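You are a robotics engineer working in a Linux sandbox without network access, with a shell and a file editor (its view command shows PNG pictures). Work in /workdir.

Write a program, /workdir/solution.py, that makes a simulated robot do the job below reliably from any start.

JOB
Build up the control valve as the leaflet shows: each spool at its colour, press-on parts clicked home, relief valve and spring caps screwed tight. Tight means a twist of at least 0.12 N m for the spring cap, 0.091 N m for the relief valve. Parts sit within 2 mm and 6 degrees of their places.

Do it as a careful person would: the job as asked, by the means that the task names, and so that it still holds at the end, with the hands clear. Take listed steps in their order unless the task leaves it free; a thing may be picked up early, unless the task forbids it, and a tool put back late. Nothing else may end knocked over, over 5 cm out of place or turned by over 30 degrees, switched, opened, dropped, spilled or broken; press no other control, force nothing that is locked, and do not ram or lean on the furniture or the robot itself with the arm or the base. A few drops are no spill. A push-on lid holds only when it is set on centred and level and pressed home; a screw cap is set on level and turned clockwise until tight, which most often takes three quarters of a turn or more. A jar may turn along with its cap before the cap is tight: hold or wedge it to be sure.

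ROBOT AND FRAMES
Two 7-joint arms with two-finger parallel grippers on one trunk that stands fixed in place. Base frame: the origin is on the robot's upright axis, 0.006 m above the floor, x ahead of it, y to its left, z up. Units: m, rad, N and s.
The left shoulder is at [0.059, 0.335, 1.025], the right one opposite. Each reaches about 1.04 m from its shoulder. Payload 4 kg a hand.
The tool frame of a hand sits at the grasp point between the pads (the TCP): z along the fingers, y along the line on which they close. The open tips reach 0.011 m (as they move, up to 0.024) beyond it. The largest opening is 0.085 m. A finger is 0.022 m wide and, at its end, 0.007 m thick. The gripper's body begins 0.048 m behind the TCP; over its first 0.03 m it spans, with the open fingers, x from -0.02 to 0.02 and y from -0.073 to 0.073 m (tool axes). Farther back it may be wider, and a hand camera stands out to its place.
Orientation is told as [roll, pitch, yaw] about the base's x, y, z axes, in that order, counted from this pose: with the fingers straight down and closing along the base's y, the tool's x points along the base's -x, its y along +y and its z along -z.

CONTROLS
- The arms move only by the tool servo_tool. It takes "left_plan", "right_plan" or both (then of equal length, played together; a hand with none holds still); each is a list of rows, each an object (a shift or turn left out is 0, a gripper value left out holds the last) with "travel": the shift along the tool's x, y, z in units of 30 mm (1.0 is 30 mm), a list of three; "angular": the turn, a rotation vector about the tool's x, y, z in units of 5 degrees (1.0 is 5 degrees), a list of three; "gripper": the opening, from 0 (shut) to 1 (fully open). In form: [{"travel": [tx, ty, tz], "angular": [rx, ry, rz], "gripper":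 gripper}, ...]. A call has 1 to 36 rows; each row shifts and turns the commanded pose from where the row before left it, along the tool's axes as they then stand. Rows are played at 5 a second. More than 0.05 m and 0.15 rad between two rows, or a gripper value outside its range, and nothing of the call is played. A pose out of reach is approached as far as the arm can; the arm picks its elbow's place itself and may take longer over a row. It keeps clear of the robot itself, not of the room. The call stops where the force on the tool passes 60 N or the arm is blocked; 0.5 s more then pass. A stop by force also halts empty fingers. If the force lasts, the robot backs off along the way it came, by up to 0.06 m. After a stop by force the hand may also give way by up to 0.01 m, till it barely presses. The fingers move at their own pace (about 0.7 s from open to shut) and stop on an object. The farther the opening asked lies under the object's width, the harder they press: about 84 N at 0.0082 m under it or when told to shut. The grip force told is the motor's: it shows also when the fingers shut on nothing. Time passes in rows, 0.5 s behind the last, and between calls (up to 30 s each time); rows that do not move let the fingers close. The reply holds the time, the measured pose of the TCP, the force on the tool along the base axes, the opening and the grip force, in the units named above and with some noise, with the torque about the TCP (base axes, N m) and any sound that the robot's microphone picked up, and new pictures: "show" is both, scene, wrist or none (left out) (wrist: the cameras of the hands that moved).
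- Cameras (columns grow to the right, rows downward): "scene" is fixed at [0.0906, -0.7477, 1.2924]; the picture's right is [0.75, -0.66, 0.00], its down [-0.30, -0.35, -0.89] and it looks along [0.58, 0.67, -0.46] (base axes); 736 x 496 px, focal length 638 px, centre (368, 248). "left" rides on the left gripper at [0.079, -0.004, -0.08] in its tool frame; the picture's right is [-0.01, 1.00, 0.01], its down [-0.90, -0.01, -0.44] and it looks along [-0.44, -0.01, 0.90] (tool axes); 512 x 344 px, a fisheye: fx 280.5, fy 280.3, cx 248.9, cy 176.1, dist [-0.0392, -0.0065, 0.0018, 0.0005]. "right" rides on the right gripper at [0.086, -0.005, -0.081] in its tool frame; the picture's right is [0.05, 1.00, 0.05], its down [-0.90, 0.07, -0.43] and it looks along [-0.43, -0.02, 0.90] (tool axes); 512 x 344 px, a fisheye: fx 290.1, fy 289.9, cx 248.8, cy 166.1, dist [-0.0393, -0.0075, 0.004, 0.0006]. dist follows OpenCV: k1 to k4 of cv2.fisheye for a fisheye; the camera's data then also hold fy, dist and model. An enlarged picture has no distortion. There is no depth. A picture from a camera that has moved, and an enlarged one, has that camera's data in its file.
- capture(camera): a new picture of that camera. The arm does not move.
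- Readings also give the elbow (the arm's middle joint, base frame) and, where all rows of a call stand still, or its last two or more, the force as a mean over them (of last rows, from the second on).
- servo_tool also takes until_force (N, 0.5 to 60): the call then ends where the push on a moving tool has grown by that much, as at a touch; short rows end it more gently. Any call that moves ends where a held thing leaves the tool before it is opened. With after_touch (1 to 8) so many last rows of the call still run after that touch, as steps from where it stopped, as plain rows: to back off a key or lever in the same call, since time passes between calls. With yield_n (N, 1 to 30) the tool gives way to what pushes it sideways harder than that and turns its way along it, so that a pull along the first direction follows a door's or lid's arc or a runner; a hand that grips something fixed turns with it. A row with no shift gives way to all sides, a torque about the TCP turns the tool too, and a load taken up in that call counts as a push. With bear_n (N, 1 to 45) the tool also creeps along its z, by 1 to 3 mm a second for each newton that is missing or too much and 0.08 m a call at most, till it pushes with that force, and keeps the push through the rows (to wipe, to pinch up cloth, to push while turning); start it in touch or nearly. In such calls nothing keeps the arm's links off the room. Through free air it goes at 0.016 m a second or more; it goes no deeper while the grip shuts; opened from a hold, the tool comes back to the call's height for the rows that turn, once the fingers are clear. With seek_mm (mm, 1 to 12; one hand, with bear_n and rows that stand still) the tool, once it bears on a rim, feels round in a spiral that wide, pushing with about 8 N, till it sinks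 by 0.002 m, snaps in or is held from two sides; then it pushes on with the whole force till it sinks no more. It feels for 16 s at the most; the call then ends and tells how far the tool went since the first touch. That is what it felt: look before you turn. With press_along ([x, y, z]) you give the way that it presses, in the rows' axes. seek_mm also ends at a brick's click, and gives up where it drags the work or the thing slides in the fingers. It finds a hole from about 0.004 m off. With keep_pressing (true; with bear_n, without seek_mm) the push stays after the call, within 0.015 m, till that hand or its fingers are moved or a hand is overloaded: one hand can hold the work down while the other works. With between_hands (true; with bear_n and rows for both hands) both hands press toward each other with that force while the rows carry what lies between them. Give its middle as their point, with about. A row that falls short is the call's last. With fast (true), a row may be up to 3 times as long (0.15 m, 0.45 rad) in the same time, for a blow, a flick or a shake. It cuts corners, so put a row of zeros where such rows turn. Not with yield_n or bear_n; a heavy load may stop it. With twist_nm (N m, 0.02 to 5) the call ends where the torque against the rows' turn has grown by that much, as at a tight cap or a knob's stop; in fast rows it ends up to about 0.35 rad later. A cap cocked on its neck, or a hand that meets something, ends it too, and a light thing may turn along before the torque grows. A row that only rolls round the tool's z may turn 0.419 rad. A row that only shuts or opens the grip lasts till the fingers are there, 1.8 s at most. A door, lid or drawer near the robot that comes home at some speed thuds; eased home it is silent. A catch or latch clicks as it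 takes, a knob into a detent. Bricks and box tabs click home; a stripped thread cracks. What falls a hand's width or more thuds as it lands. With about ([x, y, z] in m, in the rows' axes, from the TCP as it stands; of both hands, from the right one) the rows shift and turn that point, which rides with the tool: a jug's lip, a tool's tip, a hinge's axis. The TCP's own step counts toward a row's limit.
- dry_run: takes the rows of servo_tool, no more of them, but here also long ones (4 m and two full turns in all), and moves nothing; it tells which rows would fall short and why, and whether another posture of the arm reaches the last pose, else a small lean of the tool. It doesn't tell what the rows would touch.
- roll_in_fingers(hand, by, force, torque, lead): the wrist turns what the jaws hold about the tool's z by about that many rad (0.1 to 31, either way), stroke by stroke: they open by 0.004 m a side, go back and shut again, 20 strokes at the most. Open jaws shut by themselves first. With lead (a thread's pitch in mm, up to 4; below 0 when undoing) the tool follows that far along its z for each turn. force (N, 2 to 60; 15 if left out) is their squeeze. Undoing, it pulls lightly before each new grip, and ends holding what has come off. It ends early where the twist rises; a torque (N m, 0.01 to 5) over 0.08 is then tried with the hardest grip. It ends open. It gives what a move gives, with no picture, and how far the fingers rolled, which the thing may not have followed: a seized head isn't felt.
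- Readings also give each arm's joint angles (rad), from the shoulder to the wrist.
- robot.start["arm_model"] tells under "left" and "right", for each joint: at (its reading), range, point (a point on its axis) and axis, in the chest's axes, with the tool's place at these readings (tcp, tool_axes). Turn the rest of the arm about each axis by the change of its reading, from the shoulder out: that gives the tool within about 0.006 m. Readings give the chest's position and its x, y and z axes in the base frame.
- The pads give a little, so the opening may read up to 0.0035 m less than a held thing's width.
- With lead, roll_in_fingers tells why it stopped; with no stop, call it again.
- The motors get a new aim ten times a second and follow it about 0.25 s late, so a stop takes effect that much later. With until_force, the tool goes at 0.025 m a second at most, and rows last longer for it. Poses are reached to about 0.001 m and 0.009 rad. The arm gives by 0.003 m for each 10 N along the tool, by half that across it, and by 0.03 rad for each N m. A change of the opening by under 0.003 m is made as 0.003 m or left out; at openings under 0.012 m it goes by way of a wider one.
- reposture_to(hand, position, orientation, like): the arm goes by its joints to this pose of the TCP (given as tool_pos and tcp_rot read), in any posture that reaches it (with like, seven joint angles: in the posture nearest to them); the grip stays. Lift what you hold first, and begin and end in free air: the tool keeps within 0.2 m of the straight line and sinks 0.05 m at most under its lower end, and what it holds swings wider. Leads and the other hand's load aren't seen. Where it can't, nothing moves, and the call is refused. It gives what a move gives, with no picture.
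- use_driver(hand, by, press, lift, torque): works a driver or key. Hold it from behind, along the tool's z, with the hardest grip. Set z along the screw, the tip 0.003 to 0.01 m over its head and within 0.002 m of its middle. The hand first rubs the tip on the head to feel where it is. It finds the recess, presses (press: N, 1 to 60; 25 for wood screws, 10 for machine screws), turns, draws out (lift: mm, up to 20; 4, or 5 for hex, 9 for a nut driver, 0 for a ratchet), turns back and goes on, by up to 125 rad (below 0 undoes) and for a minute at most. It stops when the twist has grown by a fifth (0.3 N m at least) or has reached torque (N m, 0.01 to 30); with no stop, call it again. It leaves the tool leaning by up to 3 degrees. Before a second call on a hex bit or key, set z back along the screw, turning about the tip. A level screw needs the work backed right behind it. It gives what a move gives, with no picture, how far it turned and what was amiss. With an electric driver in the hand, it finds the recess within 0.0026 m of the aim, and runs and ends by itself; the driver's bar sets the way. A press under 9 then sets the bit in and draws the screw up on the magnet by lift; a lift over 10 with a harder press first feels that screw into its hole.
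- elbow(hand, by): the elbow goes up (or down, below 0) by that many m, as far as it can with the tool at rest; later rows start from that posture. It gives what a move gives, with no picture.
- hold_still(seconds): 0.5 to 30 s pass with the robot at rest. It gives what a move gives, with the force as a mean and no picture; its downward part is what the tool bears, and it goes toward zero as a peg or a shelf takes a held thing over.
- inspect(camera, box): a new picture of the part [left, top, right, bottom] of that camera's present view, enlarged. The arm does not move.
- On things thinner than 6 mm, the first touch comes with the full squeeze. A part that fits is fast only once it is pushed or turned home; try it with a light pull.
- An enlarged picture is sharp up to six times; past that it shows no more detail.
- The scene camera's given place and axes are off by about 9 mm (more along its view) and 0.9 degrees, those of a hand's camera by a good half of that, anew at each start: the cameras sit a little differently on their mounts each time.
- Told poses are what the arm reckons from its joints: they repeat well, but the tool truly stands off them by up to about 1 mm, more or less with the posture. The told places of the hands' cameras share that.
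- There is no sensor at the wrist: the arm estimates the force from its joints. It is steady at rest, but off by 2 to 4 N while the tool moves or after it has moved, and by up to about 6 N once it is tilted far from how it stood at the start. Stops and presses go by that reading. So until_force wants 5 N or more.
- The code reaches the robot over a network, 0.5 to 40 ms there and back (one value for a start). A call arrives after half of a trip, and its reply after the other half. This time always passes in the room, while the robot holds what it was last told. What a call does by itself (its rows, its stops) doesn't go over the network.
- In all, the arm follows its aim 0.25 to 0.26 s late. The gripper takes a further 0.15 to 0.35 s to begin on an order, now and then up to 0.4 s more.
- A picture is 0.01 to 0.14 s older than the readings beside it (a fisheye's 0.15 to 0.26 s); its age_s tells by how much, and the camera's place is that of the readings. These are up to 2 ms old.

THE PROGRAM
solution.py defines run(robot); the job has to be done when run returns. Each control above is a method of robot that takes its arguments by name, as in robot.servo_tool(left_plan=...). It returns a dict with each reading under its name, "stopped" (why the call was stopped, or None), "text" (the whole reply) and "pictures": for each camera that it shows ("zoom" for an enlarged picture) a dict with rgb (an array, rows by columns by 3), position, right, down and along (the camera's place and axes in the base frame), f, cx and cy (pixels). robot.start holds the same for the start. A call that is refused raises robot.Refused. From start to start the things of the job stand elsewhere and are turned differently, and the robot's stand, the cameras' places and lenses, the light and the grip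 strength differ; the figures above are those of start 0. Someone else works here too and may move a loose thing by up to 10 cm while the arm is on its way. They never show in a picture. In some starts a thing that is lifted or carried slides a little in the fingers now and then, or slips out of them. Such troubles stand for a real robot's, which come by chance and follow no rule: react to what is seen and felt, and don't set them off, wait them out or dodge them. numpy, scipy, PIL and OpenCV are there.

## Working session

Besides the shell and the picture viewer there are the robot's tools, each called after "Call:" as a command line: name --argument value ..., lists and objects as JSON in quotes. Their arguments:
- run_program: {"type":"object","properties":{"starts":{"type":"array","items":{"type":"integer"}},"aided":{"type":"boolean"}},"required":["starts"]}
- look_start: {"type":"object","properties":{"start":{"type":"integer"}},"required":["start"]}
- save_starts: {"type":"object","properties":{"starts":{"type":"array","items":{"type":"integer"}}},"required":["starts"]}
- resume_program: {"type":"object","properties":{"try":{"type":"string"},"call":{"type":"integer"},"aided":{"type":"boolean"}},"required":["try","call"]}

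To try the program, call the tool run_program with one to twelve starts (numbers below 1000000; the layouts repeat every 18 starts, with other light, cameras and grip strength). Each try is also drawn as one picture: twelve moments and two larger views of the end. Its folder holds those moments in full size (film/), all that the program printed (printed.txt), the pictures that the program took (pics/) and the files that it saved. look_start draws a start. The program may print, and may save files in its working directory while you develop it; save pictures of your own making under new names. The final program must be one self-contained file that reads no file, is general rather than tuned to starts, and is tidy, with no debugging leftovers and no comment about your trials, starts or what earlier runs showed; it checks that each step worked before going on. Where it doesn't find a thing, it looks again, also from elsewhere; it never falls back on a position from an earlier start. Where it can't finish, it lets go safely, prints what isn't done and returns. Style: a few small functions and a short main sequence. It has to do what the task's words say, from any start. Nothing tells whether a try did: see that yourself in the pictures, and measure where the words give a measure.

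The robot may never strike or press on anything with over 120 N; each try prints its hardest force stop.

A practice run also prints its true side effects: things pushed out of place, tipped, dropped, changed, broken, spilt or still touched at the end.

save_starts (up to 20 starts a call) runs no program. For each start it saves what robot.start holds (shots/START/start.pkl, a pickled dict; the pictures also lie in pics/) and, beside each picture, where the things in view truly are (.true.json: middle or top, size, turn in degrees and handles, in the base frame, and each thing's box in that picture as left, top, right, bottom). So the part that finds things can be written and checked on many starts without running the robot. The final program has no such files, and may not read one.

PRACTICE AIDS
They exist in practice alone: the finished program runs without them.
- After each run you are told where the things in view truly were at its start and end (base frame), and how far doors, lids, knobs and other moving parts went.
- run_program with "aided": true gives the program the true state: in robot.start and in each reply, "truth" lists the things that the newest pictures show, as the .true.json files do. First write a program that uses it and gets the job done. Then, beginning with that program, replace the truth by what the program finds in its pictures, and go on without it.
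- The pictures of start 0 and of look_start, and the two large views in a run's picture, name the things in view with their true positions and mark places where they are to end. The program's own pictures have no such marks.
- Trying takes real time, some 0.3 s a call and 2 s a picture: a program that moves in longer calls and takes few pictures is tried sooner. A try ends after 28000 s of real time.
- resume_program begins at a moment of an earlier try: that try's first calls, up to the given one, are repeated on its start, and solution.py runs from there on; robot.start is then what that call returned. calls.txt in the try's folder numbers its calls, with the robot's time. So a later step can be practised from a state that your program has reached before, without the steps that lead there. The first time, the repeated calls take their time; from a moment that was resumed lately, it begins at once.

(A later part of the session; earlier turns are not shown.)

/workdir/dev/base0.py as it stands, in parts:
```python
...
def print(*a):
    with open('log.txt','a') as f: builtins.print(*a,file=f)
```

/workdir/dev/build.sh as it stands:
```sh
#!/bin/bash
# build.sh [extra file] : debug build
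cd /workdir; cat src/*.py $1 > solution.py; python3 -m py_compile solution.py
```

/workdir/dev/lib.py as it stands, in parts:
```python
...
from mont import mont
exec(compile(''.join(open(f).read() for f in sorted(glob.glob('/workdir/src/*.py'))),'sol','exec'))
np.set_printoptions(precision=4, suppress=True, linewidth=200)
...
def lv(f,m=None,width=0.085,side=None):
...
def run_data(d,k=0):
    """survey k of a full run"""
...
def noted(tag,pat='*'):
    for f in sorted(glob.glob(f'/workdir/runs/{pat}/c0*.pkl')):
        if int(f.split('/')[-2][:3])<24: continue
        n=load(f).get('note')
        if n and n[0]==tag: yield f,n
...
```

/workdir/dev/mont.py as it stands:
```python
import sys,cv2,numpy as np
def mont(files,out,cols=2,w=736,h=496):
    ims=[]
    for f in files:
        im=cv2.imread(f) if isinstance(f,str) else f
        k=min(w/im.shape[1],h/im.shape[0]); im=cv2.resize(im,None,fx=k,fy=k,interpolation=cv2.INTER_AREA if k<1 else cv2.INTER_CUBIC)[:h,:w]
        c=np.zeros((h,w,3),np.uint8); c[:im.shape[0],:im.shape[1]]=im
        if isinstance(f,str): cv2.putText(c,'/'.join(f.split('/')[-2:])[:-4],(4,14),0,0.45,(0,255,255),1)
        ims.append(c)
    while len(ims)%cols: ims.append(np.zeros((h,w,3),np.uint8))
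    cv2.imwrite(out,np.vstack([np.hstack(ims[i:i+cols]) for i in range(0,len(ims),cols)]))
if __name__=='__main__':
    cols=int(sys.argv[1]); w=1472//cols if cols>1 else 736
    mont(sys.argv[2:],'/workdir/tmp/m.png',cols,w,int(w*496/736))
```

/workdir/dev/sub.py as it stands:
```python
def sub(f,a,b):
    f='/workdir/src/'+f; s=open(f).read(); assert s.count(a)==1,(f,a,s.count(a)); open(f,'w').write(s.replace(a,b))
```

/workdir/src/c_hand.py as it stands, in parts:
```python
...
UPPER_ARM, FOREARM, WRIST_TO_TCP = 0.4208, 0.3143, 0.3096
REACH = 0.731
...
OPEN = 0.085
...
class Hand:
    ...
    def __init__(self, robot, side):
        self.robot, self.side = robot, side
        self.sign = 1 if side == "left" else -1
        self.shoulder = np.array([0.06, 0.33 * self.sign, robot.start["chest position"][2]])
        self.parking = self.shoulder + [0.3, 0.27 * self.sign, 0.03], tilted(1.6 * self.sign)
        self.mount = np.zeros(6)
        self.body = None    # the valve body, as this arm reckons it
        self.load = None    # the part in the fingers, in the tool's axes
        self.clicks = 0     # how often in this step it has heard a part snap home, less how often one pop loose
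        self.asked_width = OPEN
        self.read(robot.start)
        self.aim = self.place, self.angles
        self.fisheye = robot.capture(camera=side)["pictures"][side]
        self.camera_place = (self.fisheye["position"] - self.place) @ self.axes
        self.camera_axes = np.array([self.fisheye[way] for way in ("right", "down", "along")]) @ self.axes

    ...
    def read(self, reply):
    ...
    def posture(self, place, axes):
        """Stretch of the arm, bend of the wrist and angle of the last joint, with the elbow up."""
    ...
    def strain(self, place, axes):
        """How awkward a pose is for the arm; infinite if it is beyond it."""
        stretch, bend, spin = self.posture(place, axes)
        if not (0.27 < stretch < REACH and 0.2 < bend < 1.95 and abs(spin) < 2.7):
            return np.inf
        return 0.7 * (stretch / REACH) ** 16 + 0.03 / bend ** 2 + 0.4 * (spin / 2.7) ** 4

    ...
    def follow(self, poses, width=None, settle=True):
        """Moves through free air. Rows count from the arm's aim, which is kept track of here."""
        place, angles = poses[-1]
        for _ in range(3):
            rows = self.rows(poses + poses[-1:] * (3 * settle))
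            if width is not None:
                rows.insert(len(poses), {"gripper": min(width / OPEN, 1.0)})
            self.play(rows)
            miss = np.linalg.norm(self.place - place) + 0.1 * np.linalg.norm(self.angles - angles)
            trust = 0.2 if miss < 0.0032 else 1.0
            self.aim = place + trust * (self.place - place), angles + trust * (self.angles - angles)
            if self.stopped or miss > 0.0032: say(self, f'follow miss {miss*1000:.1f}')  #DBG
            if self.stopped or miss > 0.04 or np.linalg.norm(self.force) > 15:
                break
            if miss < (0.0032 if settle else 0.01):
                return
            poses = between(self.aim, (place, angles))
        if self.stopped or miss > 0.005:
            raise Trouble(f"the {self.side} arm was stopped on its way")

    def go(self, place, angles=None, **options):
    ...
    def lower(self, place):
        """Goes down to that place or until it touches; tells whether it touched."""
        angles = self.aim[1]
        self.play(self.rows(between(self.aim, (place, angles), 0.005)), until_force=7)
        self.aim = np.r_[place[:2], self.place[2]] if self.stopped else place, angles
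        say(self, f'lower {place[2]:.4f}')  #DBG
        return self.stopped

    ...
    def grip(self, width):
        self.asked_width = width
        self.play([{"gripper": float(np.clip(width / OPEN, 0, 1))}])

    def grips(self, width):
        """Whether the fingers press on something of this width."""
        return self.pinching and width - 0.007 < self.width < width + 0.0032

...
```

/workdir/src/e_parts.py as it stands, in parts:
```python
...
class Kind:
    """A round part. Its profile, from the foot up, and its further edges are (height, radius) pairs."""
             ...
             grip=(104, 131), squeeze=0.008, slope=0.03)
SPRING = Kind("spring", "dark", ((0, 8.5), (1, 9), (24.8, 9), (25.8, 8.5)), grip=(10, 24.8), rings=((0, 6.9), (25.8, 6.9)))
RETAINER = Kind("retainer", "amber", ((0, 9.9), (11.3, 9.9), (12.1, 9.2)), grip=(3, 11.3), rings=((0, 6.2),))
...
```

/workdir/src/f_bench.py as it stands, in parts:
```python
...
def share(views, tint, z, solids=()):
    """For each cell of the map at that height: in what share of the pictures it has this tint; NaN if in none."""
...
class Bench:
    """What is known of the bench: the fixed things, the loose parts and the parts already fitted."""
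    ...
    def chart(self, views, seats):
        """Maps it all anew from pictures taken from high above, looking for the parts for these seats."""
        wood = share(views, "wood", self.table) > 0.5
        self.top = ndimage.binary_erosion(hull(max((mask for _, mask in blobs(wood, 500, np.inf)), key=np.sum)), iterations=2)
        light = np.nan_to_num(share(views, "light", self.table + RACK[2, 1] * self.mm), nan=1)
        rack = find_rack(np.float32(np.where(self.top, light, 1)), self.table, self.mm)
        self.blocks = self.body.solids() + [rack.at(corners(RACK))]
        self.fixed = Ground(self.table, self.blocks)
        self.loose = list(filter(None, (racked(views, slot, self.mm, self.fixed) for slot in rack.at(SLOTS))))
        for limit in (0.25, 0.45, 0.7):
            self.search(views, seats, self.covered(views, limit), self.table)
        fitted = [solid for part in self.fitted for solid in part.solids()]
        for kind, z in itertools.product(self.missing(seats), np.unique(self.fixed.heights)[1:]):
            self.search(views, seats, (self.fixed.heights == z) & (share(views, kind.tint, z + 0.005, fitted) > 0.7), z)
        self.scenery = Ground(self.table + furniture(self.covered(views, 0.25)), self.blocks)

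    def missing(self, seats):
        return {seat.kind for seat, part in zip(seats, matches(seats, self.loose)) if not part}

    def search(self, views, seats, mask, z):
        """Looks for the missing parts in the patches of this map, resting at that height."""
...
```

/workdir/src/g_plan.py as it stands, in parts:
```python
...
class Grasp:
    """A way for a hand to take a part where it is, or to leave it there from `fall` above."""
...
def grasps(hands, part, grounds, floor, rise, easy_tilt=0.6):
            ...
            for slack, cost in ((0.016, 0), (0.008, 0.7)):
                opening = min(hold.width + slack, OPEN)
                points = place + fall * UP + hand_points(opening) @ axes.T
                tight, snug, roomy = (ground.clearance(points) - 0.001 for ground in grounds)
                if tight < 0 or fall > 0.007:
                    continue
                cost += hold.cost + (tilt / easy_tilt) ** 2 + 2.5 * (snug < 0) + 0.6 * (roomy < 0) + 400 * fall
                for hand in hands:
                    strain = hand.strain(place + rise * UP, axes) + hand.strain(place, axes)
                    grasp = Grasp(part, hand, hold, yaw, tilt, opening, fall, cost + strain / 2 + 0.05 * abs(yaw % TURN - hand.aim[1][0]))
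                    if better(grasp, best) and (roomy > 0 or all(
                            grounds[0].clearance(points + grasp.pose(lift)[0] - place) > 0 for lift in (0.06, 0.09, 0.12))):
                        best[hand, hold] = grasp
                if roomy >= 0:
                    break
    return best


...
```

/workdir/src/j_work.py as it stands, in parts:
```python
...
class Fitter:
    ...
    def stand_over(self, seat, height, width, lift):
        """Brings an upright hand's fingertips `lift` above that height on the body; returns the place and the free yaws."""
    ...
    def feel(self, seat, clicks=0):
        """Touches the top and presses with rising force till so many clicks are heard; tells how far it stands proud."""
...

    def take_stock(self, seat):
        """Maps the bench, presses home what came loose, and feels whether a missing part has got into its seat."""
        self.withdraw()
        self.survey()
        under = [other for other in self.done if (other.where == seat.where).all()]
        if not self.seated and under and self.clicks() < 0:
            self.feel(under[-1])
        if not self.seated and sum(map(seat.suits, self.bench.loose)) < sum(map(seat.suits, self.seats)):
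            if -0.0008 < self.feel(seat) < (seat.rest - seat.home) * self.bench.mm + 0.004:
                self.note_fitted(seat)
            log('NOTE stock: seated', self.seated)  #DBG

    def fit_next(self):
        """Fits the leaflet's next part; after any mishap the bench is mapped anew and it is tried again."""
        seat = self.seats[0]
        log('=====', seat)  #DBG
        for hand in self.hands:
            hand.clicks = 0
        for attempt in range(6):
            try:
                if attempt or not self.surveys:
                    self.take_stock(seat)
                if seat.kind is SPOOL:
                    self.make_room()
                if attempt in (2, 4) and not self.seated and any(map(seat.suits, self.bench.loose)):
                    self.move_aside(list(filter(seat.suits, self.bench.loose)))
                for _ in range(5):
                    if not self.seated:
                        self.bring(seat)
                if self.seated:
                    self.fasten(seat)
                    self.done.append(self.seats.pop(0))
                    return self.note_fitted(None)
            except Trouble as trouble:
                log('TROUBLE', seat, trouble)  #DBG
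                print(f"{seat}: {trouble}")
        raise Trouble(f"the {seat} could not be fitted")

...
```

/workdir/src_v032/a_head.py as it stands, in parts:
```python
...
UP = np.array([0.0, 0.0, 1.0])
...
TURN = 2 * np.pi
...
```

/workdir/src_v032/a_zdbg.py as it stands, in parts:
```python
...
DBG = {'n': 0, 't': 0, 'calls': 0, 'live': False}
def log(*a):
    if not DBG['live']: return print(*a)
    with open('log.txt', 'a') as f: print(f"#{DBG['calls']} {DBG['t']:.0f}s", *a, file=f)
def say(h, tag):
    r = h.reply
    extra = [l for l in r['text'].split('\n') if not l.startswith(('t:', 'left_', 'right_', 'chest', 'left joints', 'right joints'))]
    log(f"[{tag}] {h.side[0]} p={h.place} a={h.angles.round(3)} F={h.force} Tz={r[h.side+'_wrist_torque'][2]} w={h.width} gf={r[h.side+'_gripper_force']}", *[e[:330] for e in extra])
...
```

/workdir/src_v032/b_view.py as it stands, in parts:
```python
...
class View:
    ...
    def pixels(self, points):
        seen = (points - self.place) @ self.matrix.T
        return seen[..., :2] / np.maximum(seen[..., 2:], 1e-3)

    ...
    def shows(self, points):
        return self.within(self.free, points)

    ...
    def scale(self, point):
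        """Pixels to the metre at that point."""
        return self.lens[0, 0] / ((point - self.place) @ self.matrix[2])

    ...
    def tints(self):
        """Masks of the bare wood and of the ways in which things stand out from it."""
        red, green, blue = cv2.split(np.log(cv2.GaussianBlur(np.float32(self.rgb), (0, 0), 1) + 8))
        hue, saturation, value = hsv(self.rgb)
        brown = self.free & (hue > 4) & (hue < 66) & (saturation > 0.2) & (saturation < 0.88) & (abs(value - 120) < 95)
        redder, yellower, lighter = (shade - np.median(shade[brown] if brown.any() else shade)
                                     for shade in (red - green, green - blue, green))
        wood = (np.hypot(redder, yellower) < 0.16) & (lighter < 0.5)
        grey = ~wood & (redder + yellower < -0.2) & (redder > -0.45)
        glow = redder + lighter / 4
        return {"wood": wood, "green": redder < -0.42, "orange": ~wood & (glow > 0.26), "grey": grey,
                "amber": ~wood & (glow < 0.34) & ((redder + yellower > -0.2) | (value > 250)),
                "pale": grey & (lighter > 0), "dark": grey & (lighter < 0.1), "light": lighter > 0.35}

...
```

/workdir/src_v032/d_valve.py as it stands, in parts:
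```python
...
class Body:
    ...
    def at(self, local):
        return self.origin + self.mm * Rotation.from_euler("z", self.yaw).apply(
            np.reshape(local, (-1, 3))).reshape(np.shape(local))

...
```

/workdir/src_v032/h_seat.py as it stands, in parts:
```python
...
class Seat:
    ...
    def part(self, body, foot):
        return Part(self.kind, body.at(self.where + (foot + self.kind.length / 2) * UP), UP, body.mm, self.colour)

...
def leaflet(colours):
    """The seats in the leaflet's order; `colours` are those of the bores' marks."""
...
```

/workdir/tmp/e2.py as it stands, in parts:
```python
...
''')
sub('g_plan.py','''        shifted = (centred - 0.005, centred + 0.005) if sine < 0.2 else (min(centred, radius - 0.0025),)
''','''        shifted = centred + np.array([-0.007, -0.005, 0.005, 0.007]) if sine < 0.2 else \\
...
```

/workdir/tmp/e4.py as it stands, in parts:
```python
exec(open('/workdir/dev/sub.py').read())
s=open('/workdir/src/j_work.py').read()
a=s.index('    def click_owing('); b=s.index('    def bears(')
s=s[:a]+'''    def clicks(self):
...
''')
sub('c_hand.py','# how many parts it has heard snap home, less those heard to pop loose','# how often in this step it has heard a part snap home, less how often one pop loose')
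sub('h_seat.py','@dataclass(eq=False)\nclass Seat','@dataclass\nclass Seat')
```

```bash
cd /workdir && cat > tmp/t50.py <<'E'
exec(open('/workdir/dev/lib.py').read())
ims=[]
for d,k,w in (('036_start54',3,[-30,29,0]),('036_start56',4,[-30,29,0]),('036_start60',3,[-30,29,0]),('036_start55',2,[-32,126,0])):
    V,body,parts,D=run_data('/workdir/runs/'+d,k)
    P=body.at(np.array(w,float)+[0,0,12])
    print(d,D['left'],[(p.name,p.middle,p.axis) for p in parts if p.kind is SPRING],P)
    n=0
    for v in V:
        if v.shows(P) and n<3:
            n+=1
            c=v.pixels(P); r=0.045*v.scale(P); kk=200/2/r
            M=np.array([[kk,0,100-kk*c[0]],[0,kk,100-kk*c[1]]])
            a=cv2.warpAffine(v.rgb[...,::-1].copy(),M,(200,200),flags=cv2.INTER_CUBIC)
            b=cv2.warpAffine(np.uint8(v.tints['dark'])*255,M,(200,200))
            ims.append(np.hstack([a,np.dstack([b]*3)]))
    while n<3: ims.append(np.zeros((200,400,3),np.uint8)); n+=1
cv2.imwrite('tmp/m.png',np.vstack([np.hstack(ims[i:i+3]) for i in range(0,len(ims),3)]))
E
python3 tmp/t50.py
```

```text
036_start54 9 [('centring spring', array([0.739, 0.437, 0.746]), array([0., 0., 1.])), ('centring spring', array([ 0.493, -0.138,  0.746]), array([0., 0., 1.])), ('centring spring', array([ 0.634, -0.055,  0.844]), array([0., 0., 1.]))] [ 0.634  -0.0535  0.8425]
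036_start56 9 [('centring spring', array([0.576, 0.075, 0.854]), array([0., 0., 1.])), ('centring spring', array([0.758, 0.287, 0.746]), array([0., 0., 1.])), ('centring spring', array([ 0.537, -0.178,  0.746]), array([0., 0., 1.]))] [0.5759 0.0762 0.853 ]
036_start60 9 [('centring spring', array([ 0.501, -0.313,  0.744]), array([0., 0., 1.])), ('centring spring', array([ 0.617, -0.082,  0.845]), array([0., 0., 1.])), ('centring spring', array([ 0.556, -0.013,  0.744]), array([0., 0., 1.]))] [ 0.6168 -0.0819  0.8439]
036_start55 9 [('centring spring', array([0.62 , 0.037, 0.858]), array([0., 0., 1.])), ('centring spring', array([ 0.589, -0.249,  0.755]), array([0., 0., 1.])), ('centring spring', array([0.473, 0.187, 0.755]), array([0., 0., 1.]))] [0.6205 0.0379 0.8566]
```

View /workdir/tmp/m.png

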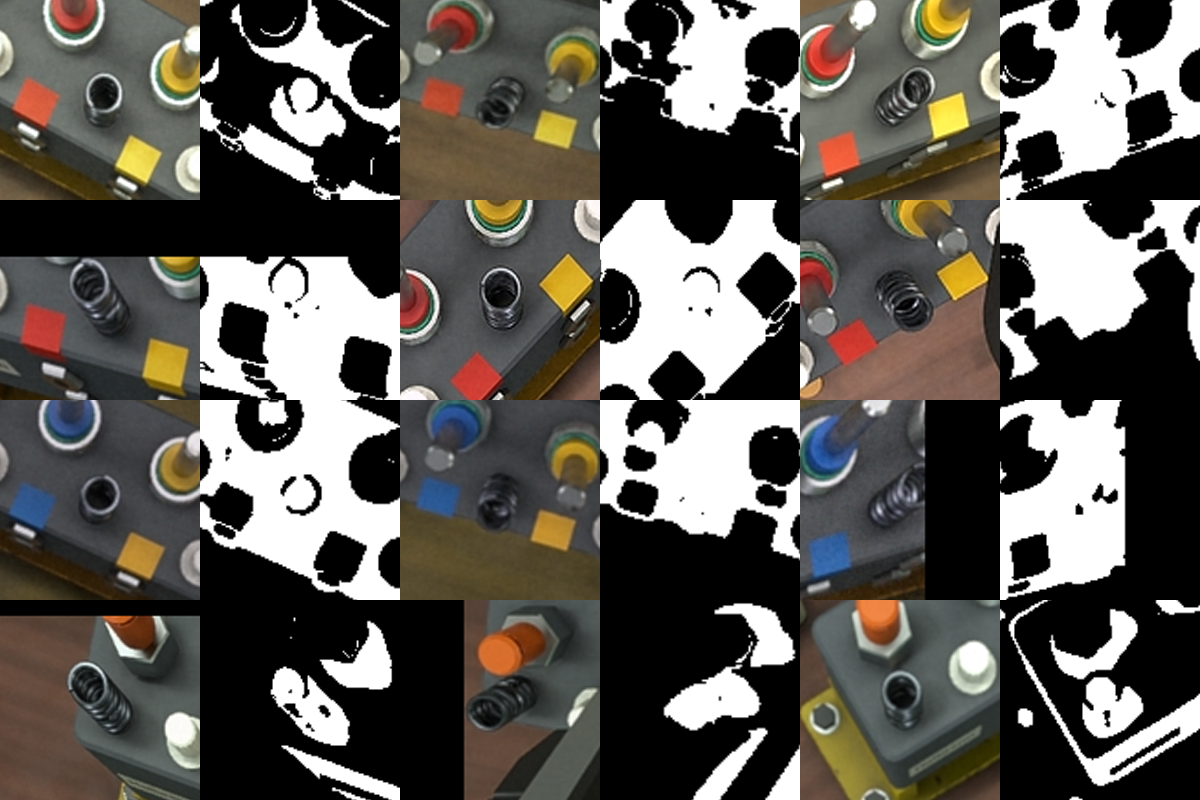

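```bash
cd /workdir && cat > tmp/t51.py <<'E'
exec(open('/workdir/dev/lib.py').read())
def wiry(v,k=5,t=0.3):
    green=np.log(cv2.GaussianBlur(np.float32(v.rgb),(0,0),1)+8)[...,1]
    return v.tints['dark']&(cv2.morphologyEx(green,cv2.MORPH_GRADIENT,np.ones((k,k)))>t)
ims=[]
def add(v,P):
    c=v.pixels(P); r=0.035*v.scale(P); kk=140/2/r
    M=np.array([[kk,0,70-kk*c[0]],[0,kk,70-kk*c[1]]])
    a=cv2.warpAffine(v.rgb[...,::-1].copy(),M,(140,140),flags=cv2.INTER_CUBIC)
    bs=[np.dstack([cv2.warpAffine(np.uint8(m)*255,M,(140,140))]*3) for m in (wiry(v,5,0.2),wiry(v,7,0.2))]
    cv2.putText(a,f'{v.scale(P)/1000:.1f}',(2,12),0,0.4,(255,255,0))
    ims.append(np.hstack([a,*bs]))
for d,k,w in (('036_start54',3,[-30,29,0]),('036_start56',4,[-30,29,0]),('036_start60',3,[-30,29,0]),('036_start55',2,[-32,126,0])):
    V,body,parts,D=run_data('/workdir/runs/'+d,k)
    P=body.at(np.array(w,float)+[0,0,12])
    for v in [v for v in V if v.shows(P)][:3]: add(v,P)
L=[(f,n) for f,n in noted('look','03[56]*') if n[1]=='spring']
for f,n in L[::len(L)//9][:9]: add(lv(f),n[2])
cv2.imwrite('tmp/m.png',np.vstack([np.hstack(ims[i:i+3]) for i in range(0,len(ims)//3*3,3)]))
E
python3 tmp/t51.py
```

```text
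(no output)
```

View /workdir/tmp/m.png

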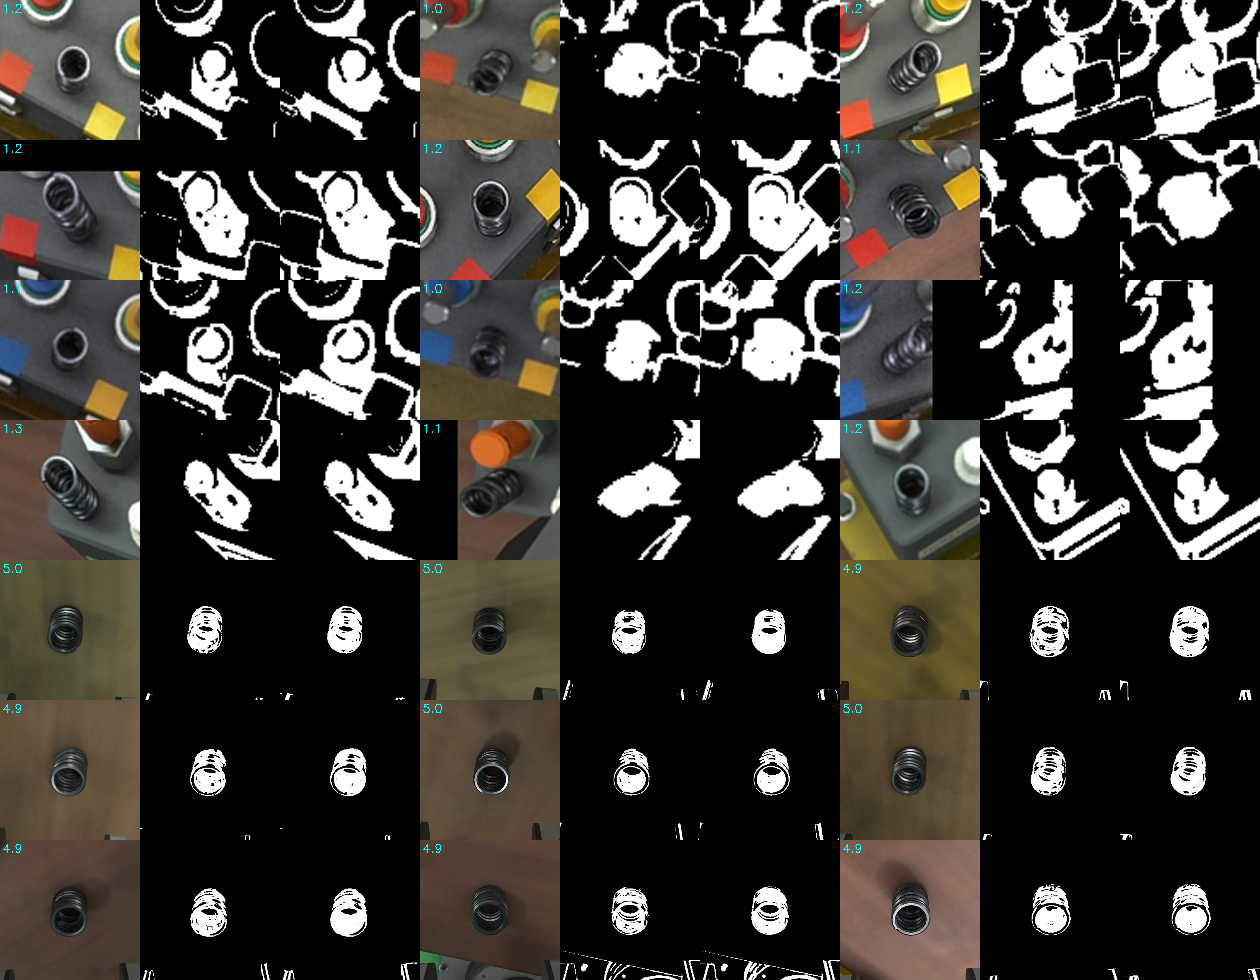

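```bash
cd /workdir && cp -r src src_v036 && cat > tmp/e1.py <<'E'
exec(open('/workdir/dev/sub.py').read())
sub('b_view.py','''        glow = redder + lighter / 4
''','''        glow = redder + lighter / 4
        rough = cv2.morphologyEx(green, cv2.MORPH_GRADIENT, np.ones((5, 5))) > 0.2
''')
sub('b_view.py','''"dark": grey & (lighter < 0.1), ''','''"wiry": grey & (lighter < 0.1) & rough, ''')
sub('e_parts.py','Kind("spring", "dark"','Kind("spring", "wiry"')
sub('f_bench.py','''            self.search(views, seats, (self.fixed.heights == z) & (share(views, kind.tint, z + 0.005, fitted) > 0.7), z)
''','''            tinted = ndimage.binary_opening(share(views, kind.tint, z + 0.005, fitted) > 0.7)
            self.search(views, seats, tinted & (self.fixed.heights == z), z)
''')
sub('c_hand.py','''        """How awkward a pose is for the arm; infinite if it is beyond it."""
        stretch, bend, spin = self.posture(place, axes)
        if not (0.27 < stretch < REACH and 0.2 < bend < 1.95 and abs(spin) < 2.7):
''','''        """How awkward a pose is for the arm; infinite if it is beyond it, or the wrist would come near the trunk."""
        stretch, bend, spin = self.posture(place, axes)
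        ahead = place[0] - WRIST_TO_TCP * axes[0, 2]
        if not (ahead > 0.23 and 0.27 < stretch < REACH and 0.2 < bend < 1.95 and abs(spin) < 2.7):
''')
sub('c_hand.py','''        self.asked_width = OPEN
''','''        self.setbacks = 0   # how often in this step it has been stopped on its way
        self.asked_width = OPEN
''')
sub('c_hand.py','''        if self.stopped or miss > 0.005:
''','''        if self.stopped or miss > 0.005:
            self.setbacks += 1
''')
sub('g_plan.py','''                    strain = hand.strain(place + rise * UP, axes) + hand.strain(place, axes)
                    grasp = Grasp(part, hand, hold, yaw, tilt, opening, fall, cost + strain / 2 + 0.05 * abs(yaw % TURN - hand.aim[1][0]))
''','''                    effort = (hand.strain(place + rise * UP, axes) + hand.strain(place, axes)) / 2
                    effort += 0.05 * abs(yaw % TURN - hand.aim[1][0]) + 2 * hand.setbacks
                    grasp = Grasp(part, hand, hold, yaw, tilt, opening, fall, cost + effort)
''')
sub('j_work.py','''            hand.clicks = 0
''','''            hand.clicks = hand.setbacks = 0
''')
sub('j_work.py','''    def take_stock(self, seat):''','''    def occupied(self, seat):
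        """Feels whether a part rests in the seat: by its top, or by its width where the spool stands out of it."""
        if seat.kind is not SPRING:
            return -0.0008 < self.feel(seat) < (seat.rest - seat.home) * self.bench.mm + 0.004
        width = 2 * SPRING.radius * self.bench.mm
        place, _ = self.stand_over(seat, seat.rest + 14, width + 0.014, 0.03)
        self.hand.lower(place)
        self.hand.grip(width - SPRING.squeeze)
        say(self.hand, 'occupied')  #DBG
        found = self.hand.grips(width)
        self.hand.grip(width + 0.014)
        return found

    def take_stock(self, seat):''')
sub('j_work.py','''            if -0.0008 < self.feel(seat) < (seat.rest - seat.home) * self.bench.mm + 0.004:
''','''            if self.occupied(seat):
''')
E
python3 tmp/e1.py && cat > tmp/t52.py <<'E'
exec(open('/workdir/dev/lib.py').read())
import io,multiprocessing
cv2.setNumThreads(1)
def one(f):
    d=os.path.dirname(f); k=int(f.split('bench')[-1][:-4])
    try: V,body,parts,D=run_data(d,k)
    except Exception as e: return f'{f} ERR {e}'
    if len(V)!=8: return ''
    cols=[l for l in open(d+'/log.txt') if 'colours' in l][0].split('colours')[1]
    S=leaflet(eval(cols)); n=len(S)-D['left']; B=Bench(body); B.fitted=[s.part(body,s.home) for s in S[:n]]
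    if D.get('seated'): B.fitted.append(S[n].part(body,S[n].rest)); n+=1
    with contextlib.redirect_stdout(io.StringIO()): B.chart(V,S[n:])
    out=[]
    for p in B.loose:
        c=[q for q in parts if q.kind is p.kind and np.linalg.norm(q.middle-p.middle)<0.008]
        old=[o for o in D['loose'] if o[0]==p.kind.name and np.linalg.norm(o[1]-p.middle)<0.004 and o[2]@p.axis>0.9]
        if not old: out.append(('NEW',p.kind.name,p.middle.round(3),p.axis.round(1),round(p.likeness,2),[q.axis.round(1) for q in c]))
    for o in D['loose']:
        if not any(o[0]==p.kind.name and np.linalg.norm(o[1]-p.middle)<0.004 for p in B.loose): out.append(('LOST',o[0],o[1].round(3)))
    miss=[k.name for k in B.missing(S[n:])]
    return f'{d[-12:]} {k} {out} missing {miss}' if out or miss else ''
if __name__=='__main__':
    fs=sorted(glob.glob('/workdir/runs/'+sys.argv[1]+'/bench?.pkl')); print(len(fs))
    with multiprocessing.Pool(os.cpu_count()) as P:
        for r in P.imap(one,fs):
            if r: print(r,flush=True)
E
nproc; time python3 tmp/t52.py '03[3-6]*'
```

```text
2
101
/033_start81 1 [] missing ['tamper cap']
/033_start81 2 [] missing ['tamper cap']
/033_start81 3 [('NEW', 'tamper cap', array([ 0.555, -0.083,  0.86 ]), array([0., 0., 1.]), np.float64(0.7), [])] missing []
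/033_start81 4 [] missing ['tamper cap']
/033_start81 5 [] missing ['tamper cap']
/036_start54 3 [('NEW', 'spring', array([ 0.634, -0.054,  0.843]), array([0., 0., 1.]), np.float64(0.6), [array([0., 0., 1.])])] missing []
/036_start55 4 [('NEW', 'retainer', array([ 0.623, -0.057,  0.851]), array([0., 0., 1.]), np.float64(0.77), [array([0., 0., 1.])]), ('LOST', 'retainer', array([ 0.677, -0.115,  0.764]))] missing []
/036_start55 7 [] missing ['spring cap']
/036_start55 8 [] missing ['spring cap']
/036_start55 9 [] missing ['spring cap']
/036_start56 4 [('NEW', 'spring', array([0.576, 0.075, 0.854]), array([0., 0., 1.]), np.float64(0.57), [array([0., 0., 1.])])] missing []
/036_start60 3 [('NEW', 'spring', array([ 0.617, -0.081,  0.845]), array([0., 0., 1.]), np.float64(0.59), [array([0., 0., 1.])])] missing []
real	5m42.279s
user	10m58.052s
sys	0m17.102s
```

```bash
cd /workdir && cat > dev/final.py <<'E'
import glob,re,py_compile
s=''.join(open(f).read() for f in sorted(glob.glob('/workdir/src/*.py')))
s=re.sub(r'#DBG<\n.*?#DBG>\n','',s,flags=re.S)
s=''.join(l for l in s.splitlines(True) if not l.rstrip().endswith('#DBG'))
assert 'DBG' not in s and not re.search(r'(?<![.\w])(log|say)\(',s)
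open('/workdir/solution.py','w').write(s.rstrip()+'\n'); py_compile.compile('/workdir/solution.py',doraise=True)
print(len(s.splitlines()),'lines; long:',[(i+1,len(l)) for i,l in enumerate(s.splitlines()) if len(l)>120])
E
python3 dev/final.py; dev/build.sh
```

```text
1460 lines; long: [(300, 126), (501, 121), (574, 124), (580, 123), (614, 122), (816, 126), (933, 123), (975, 124), (1003, 129), (1024, 122), (1027, 122), (1036, 124), (1053, 135), (1192, 128), (1276, 141), (1301, 124), (1316, 121)]
```

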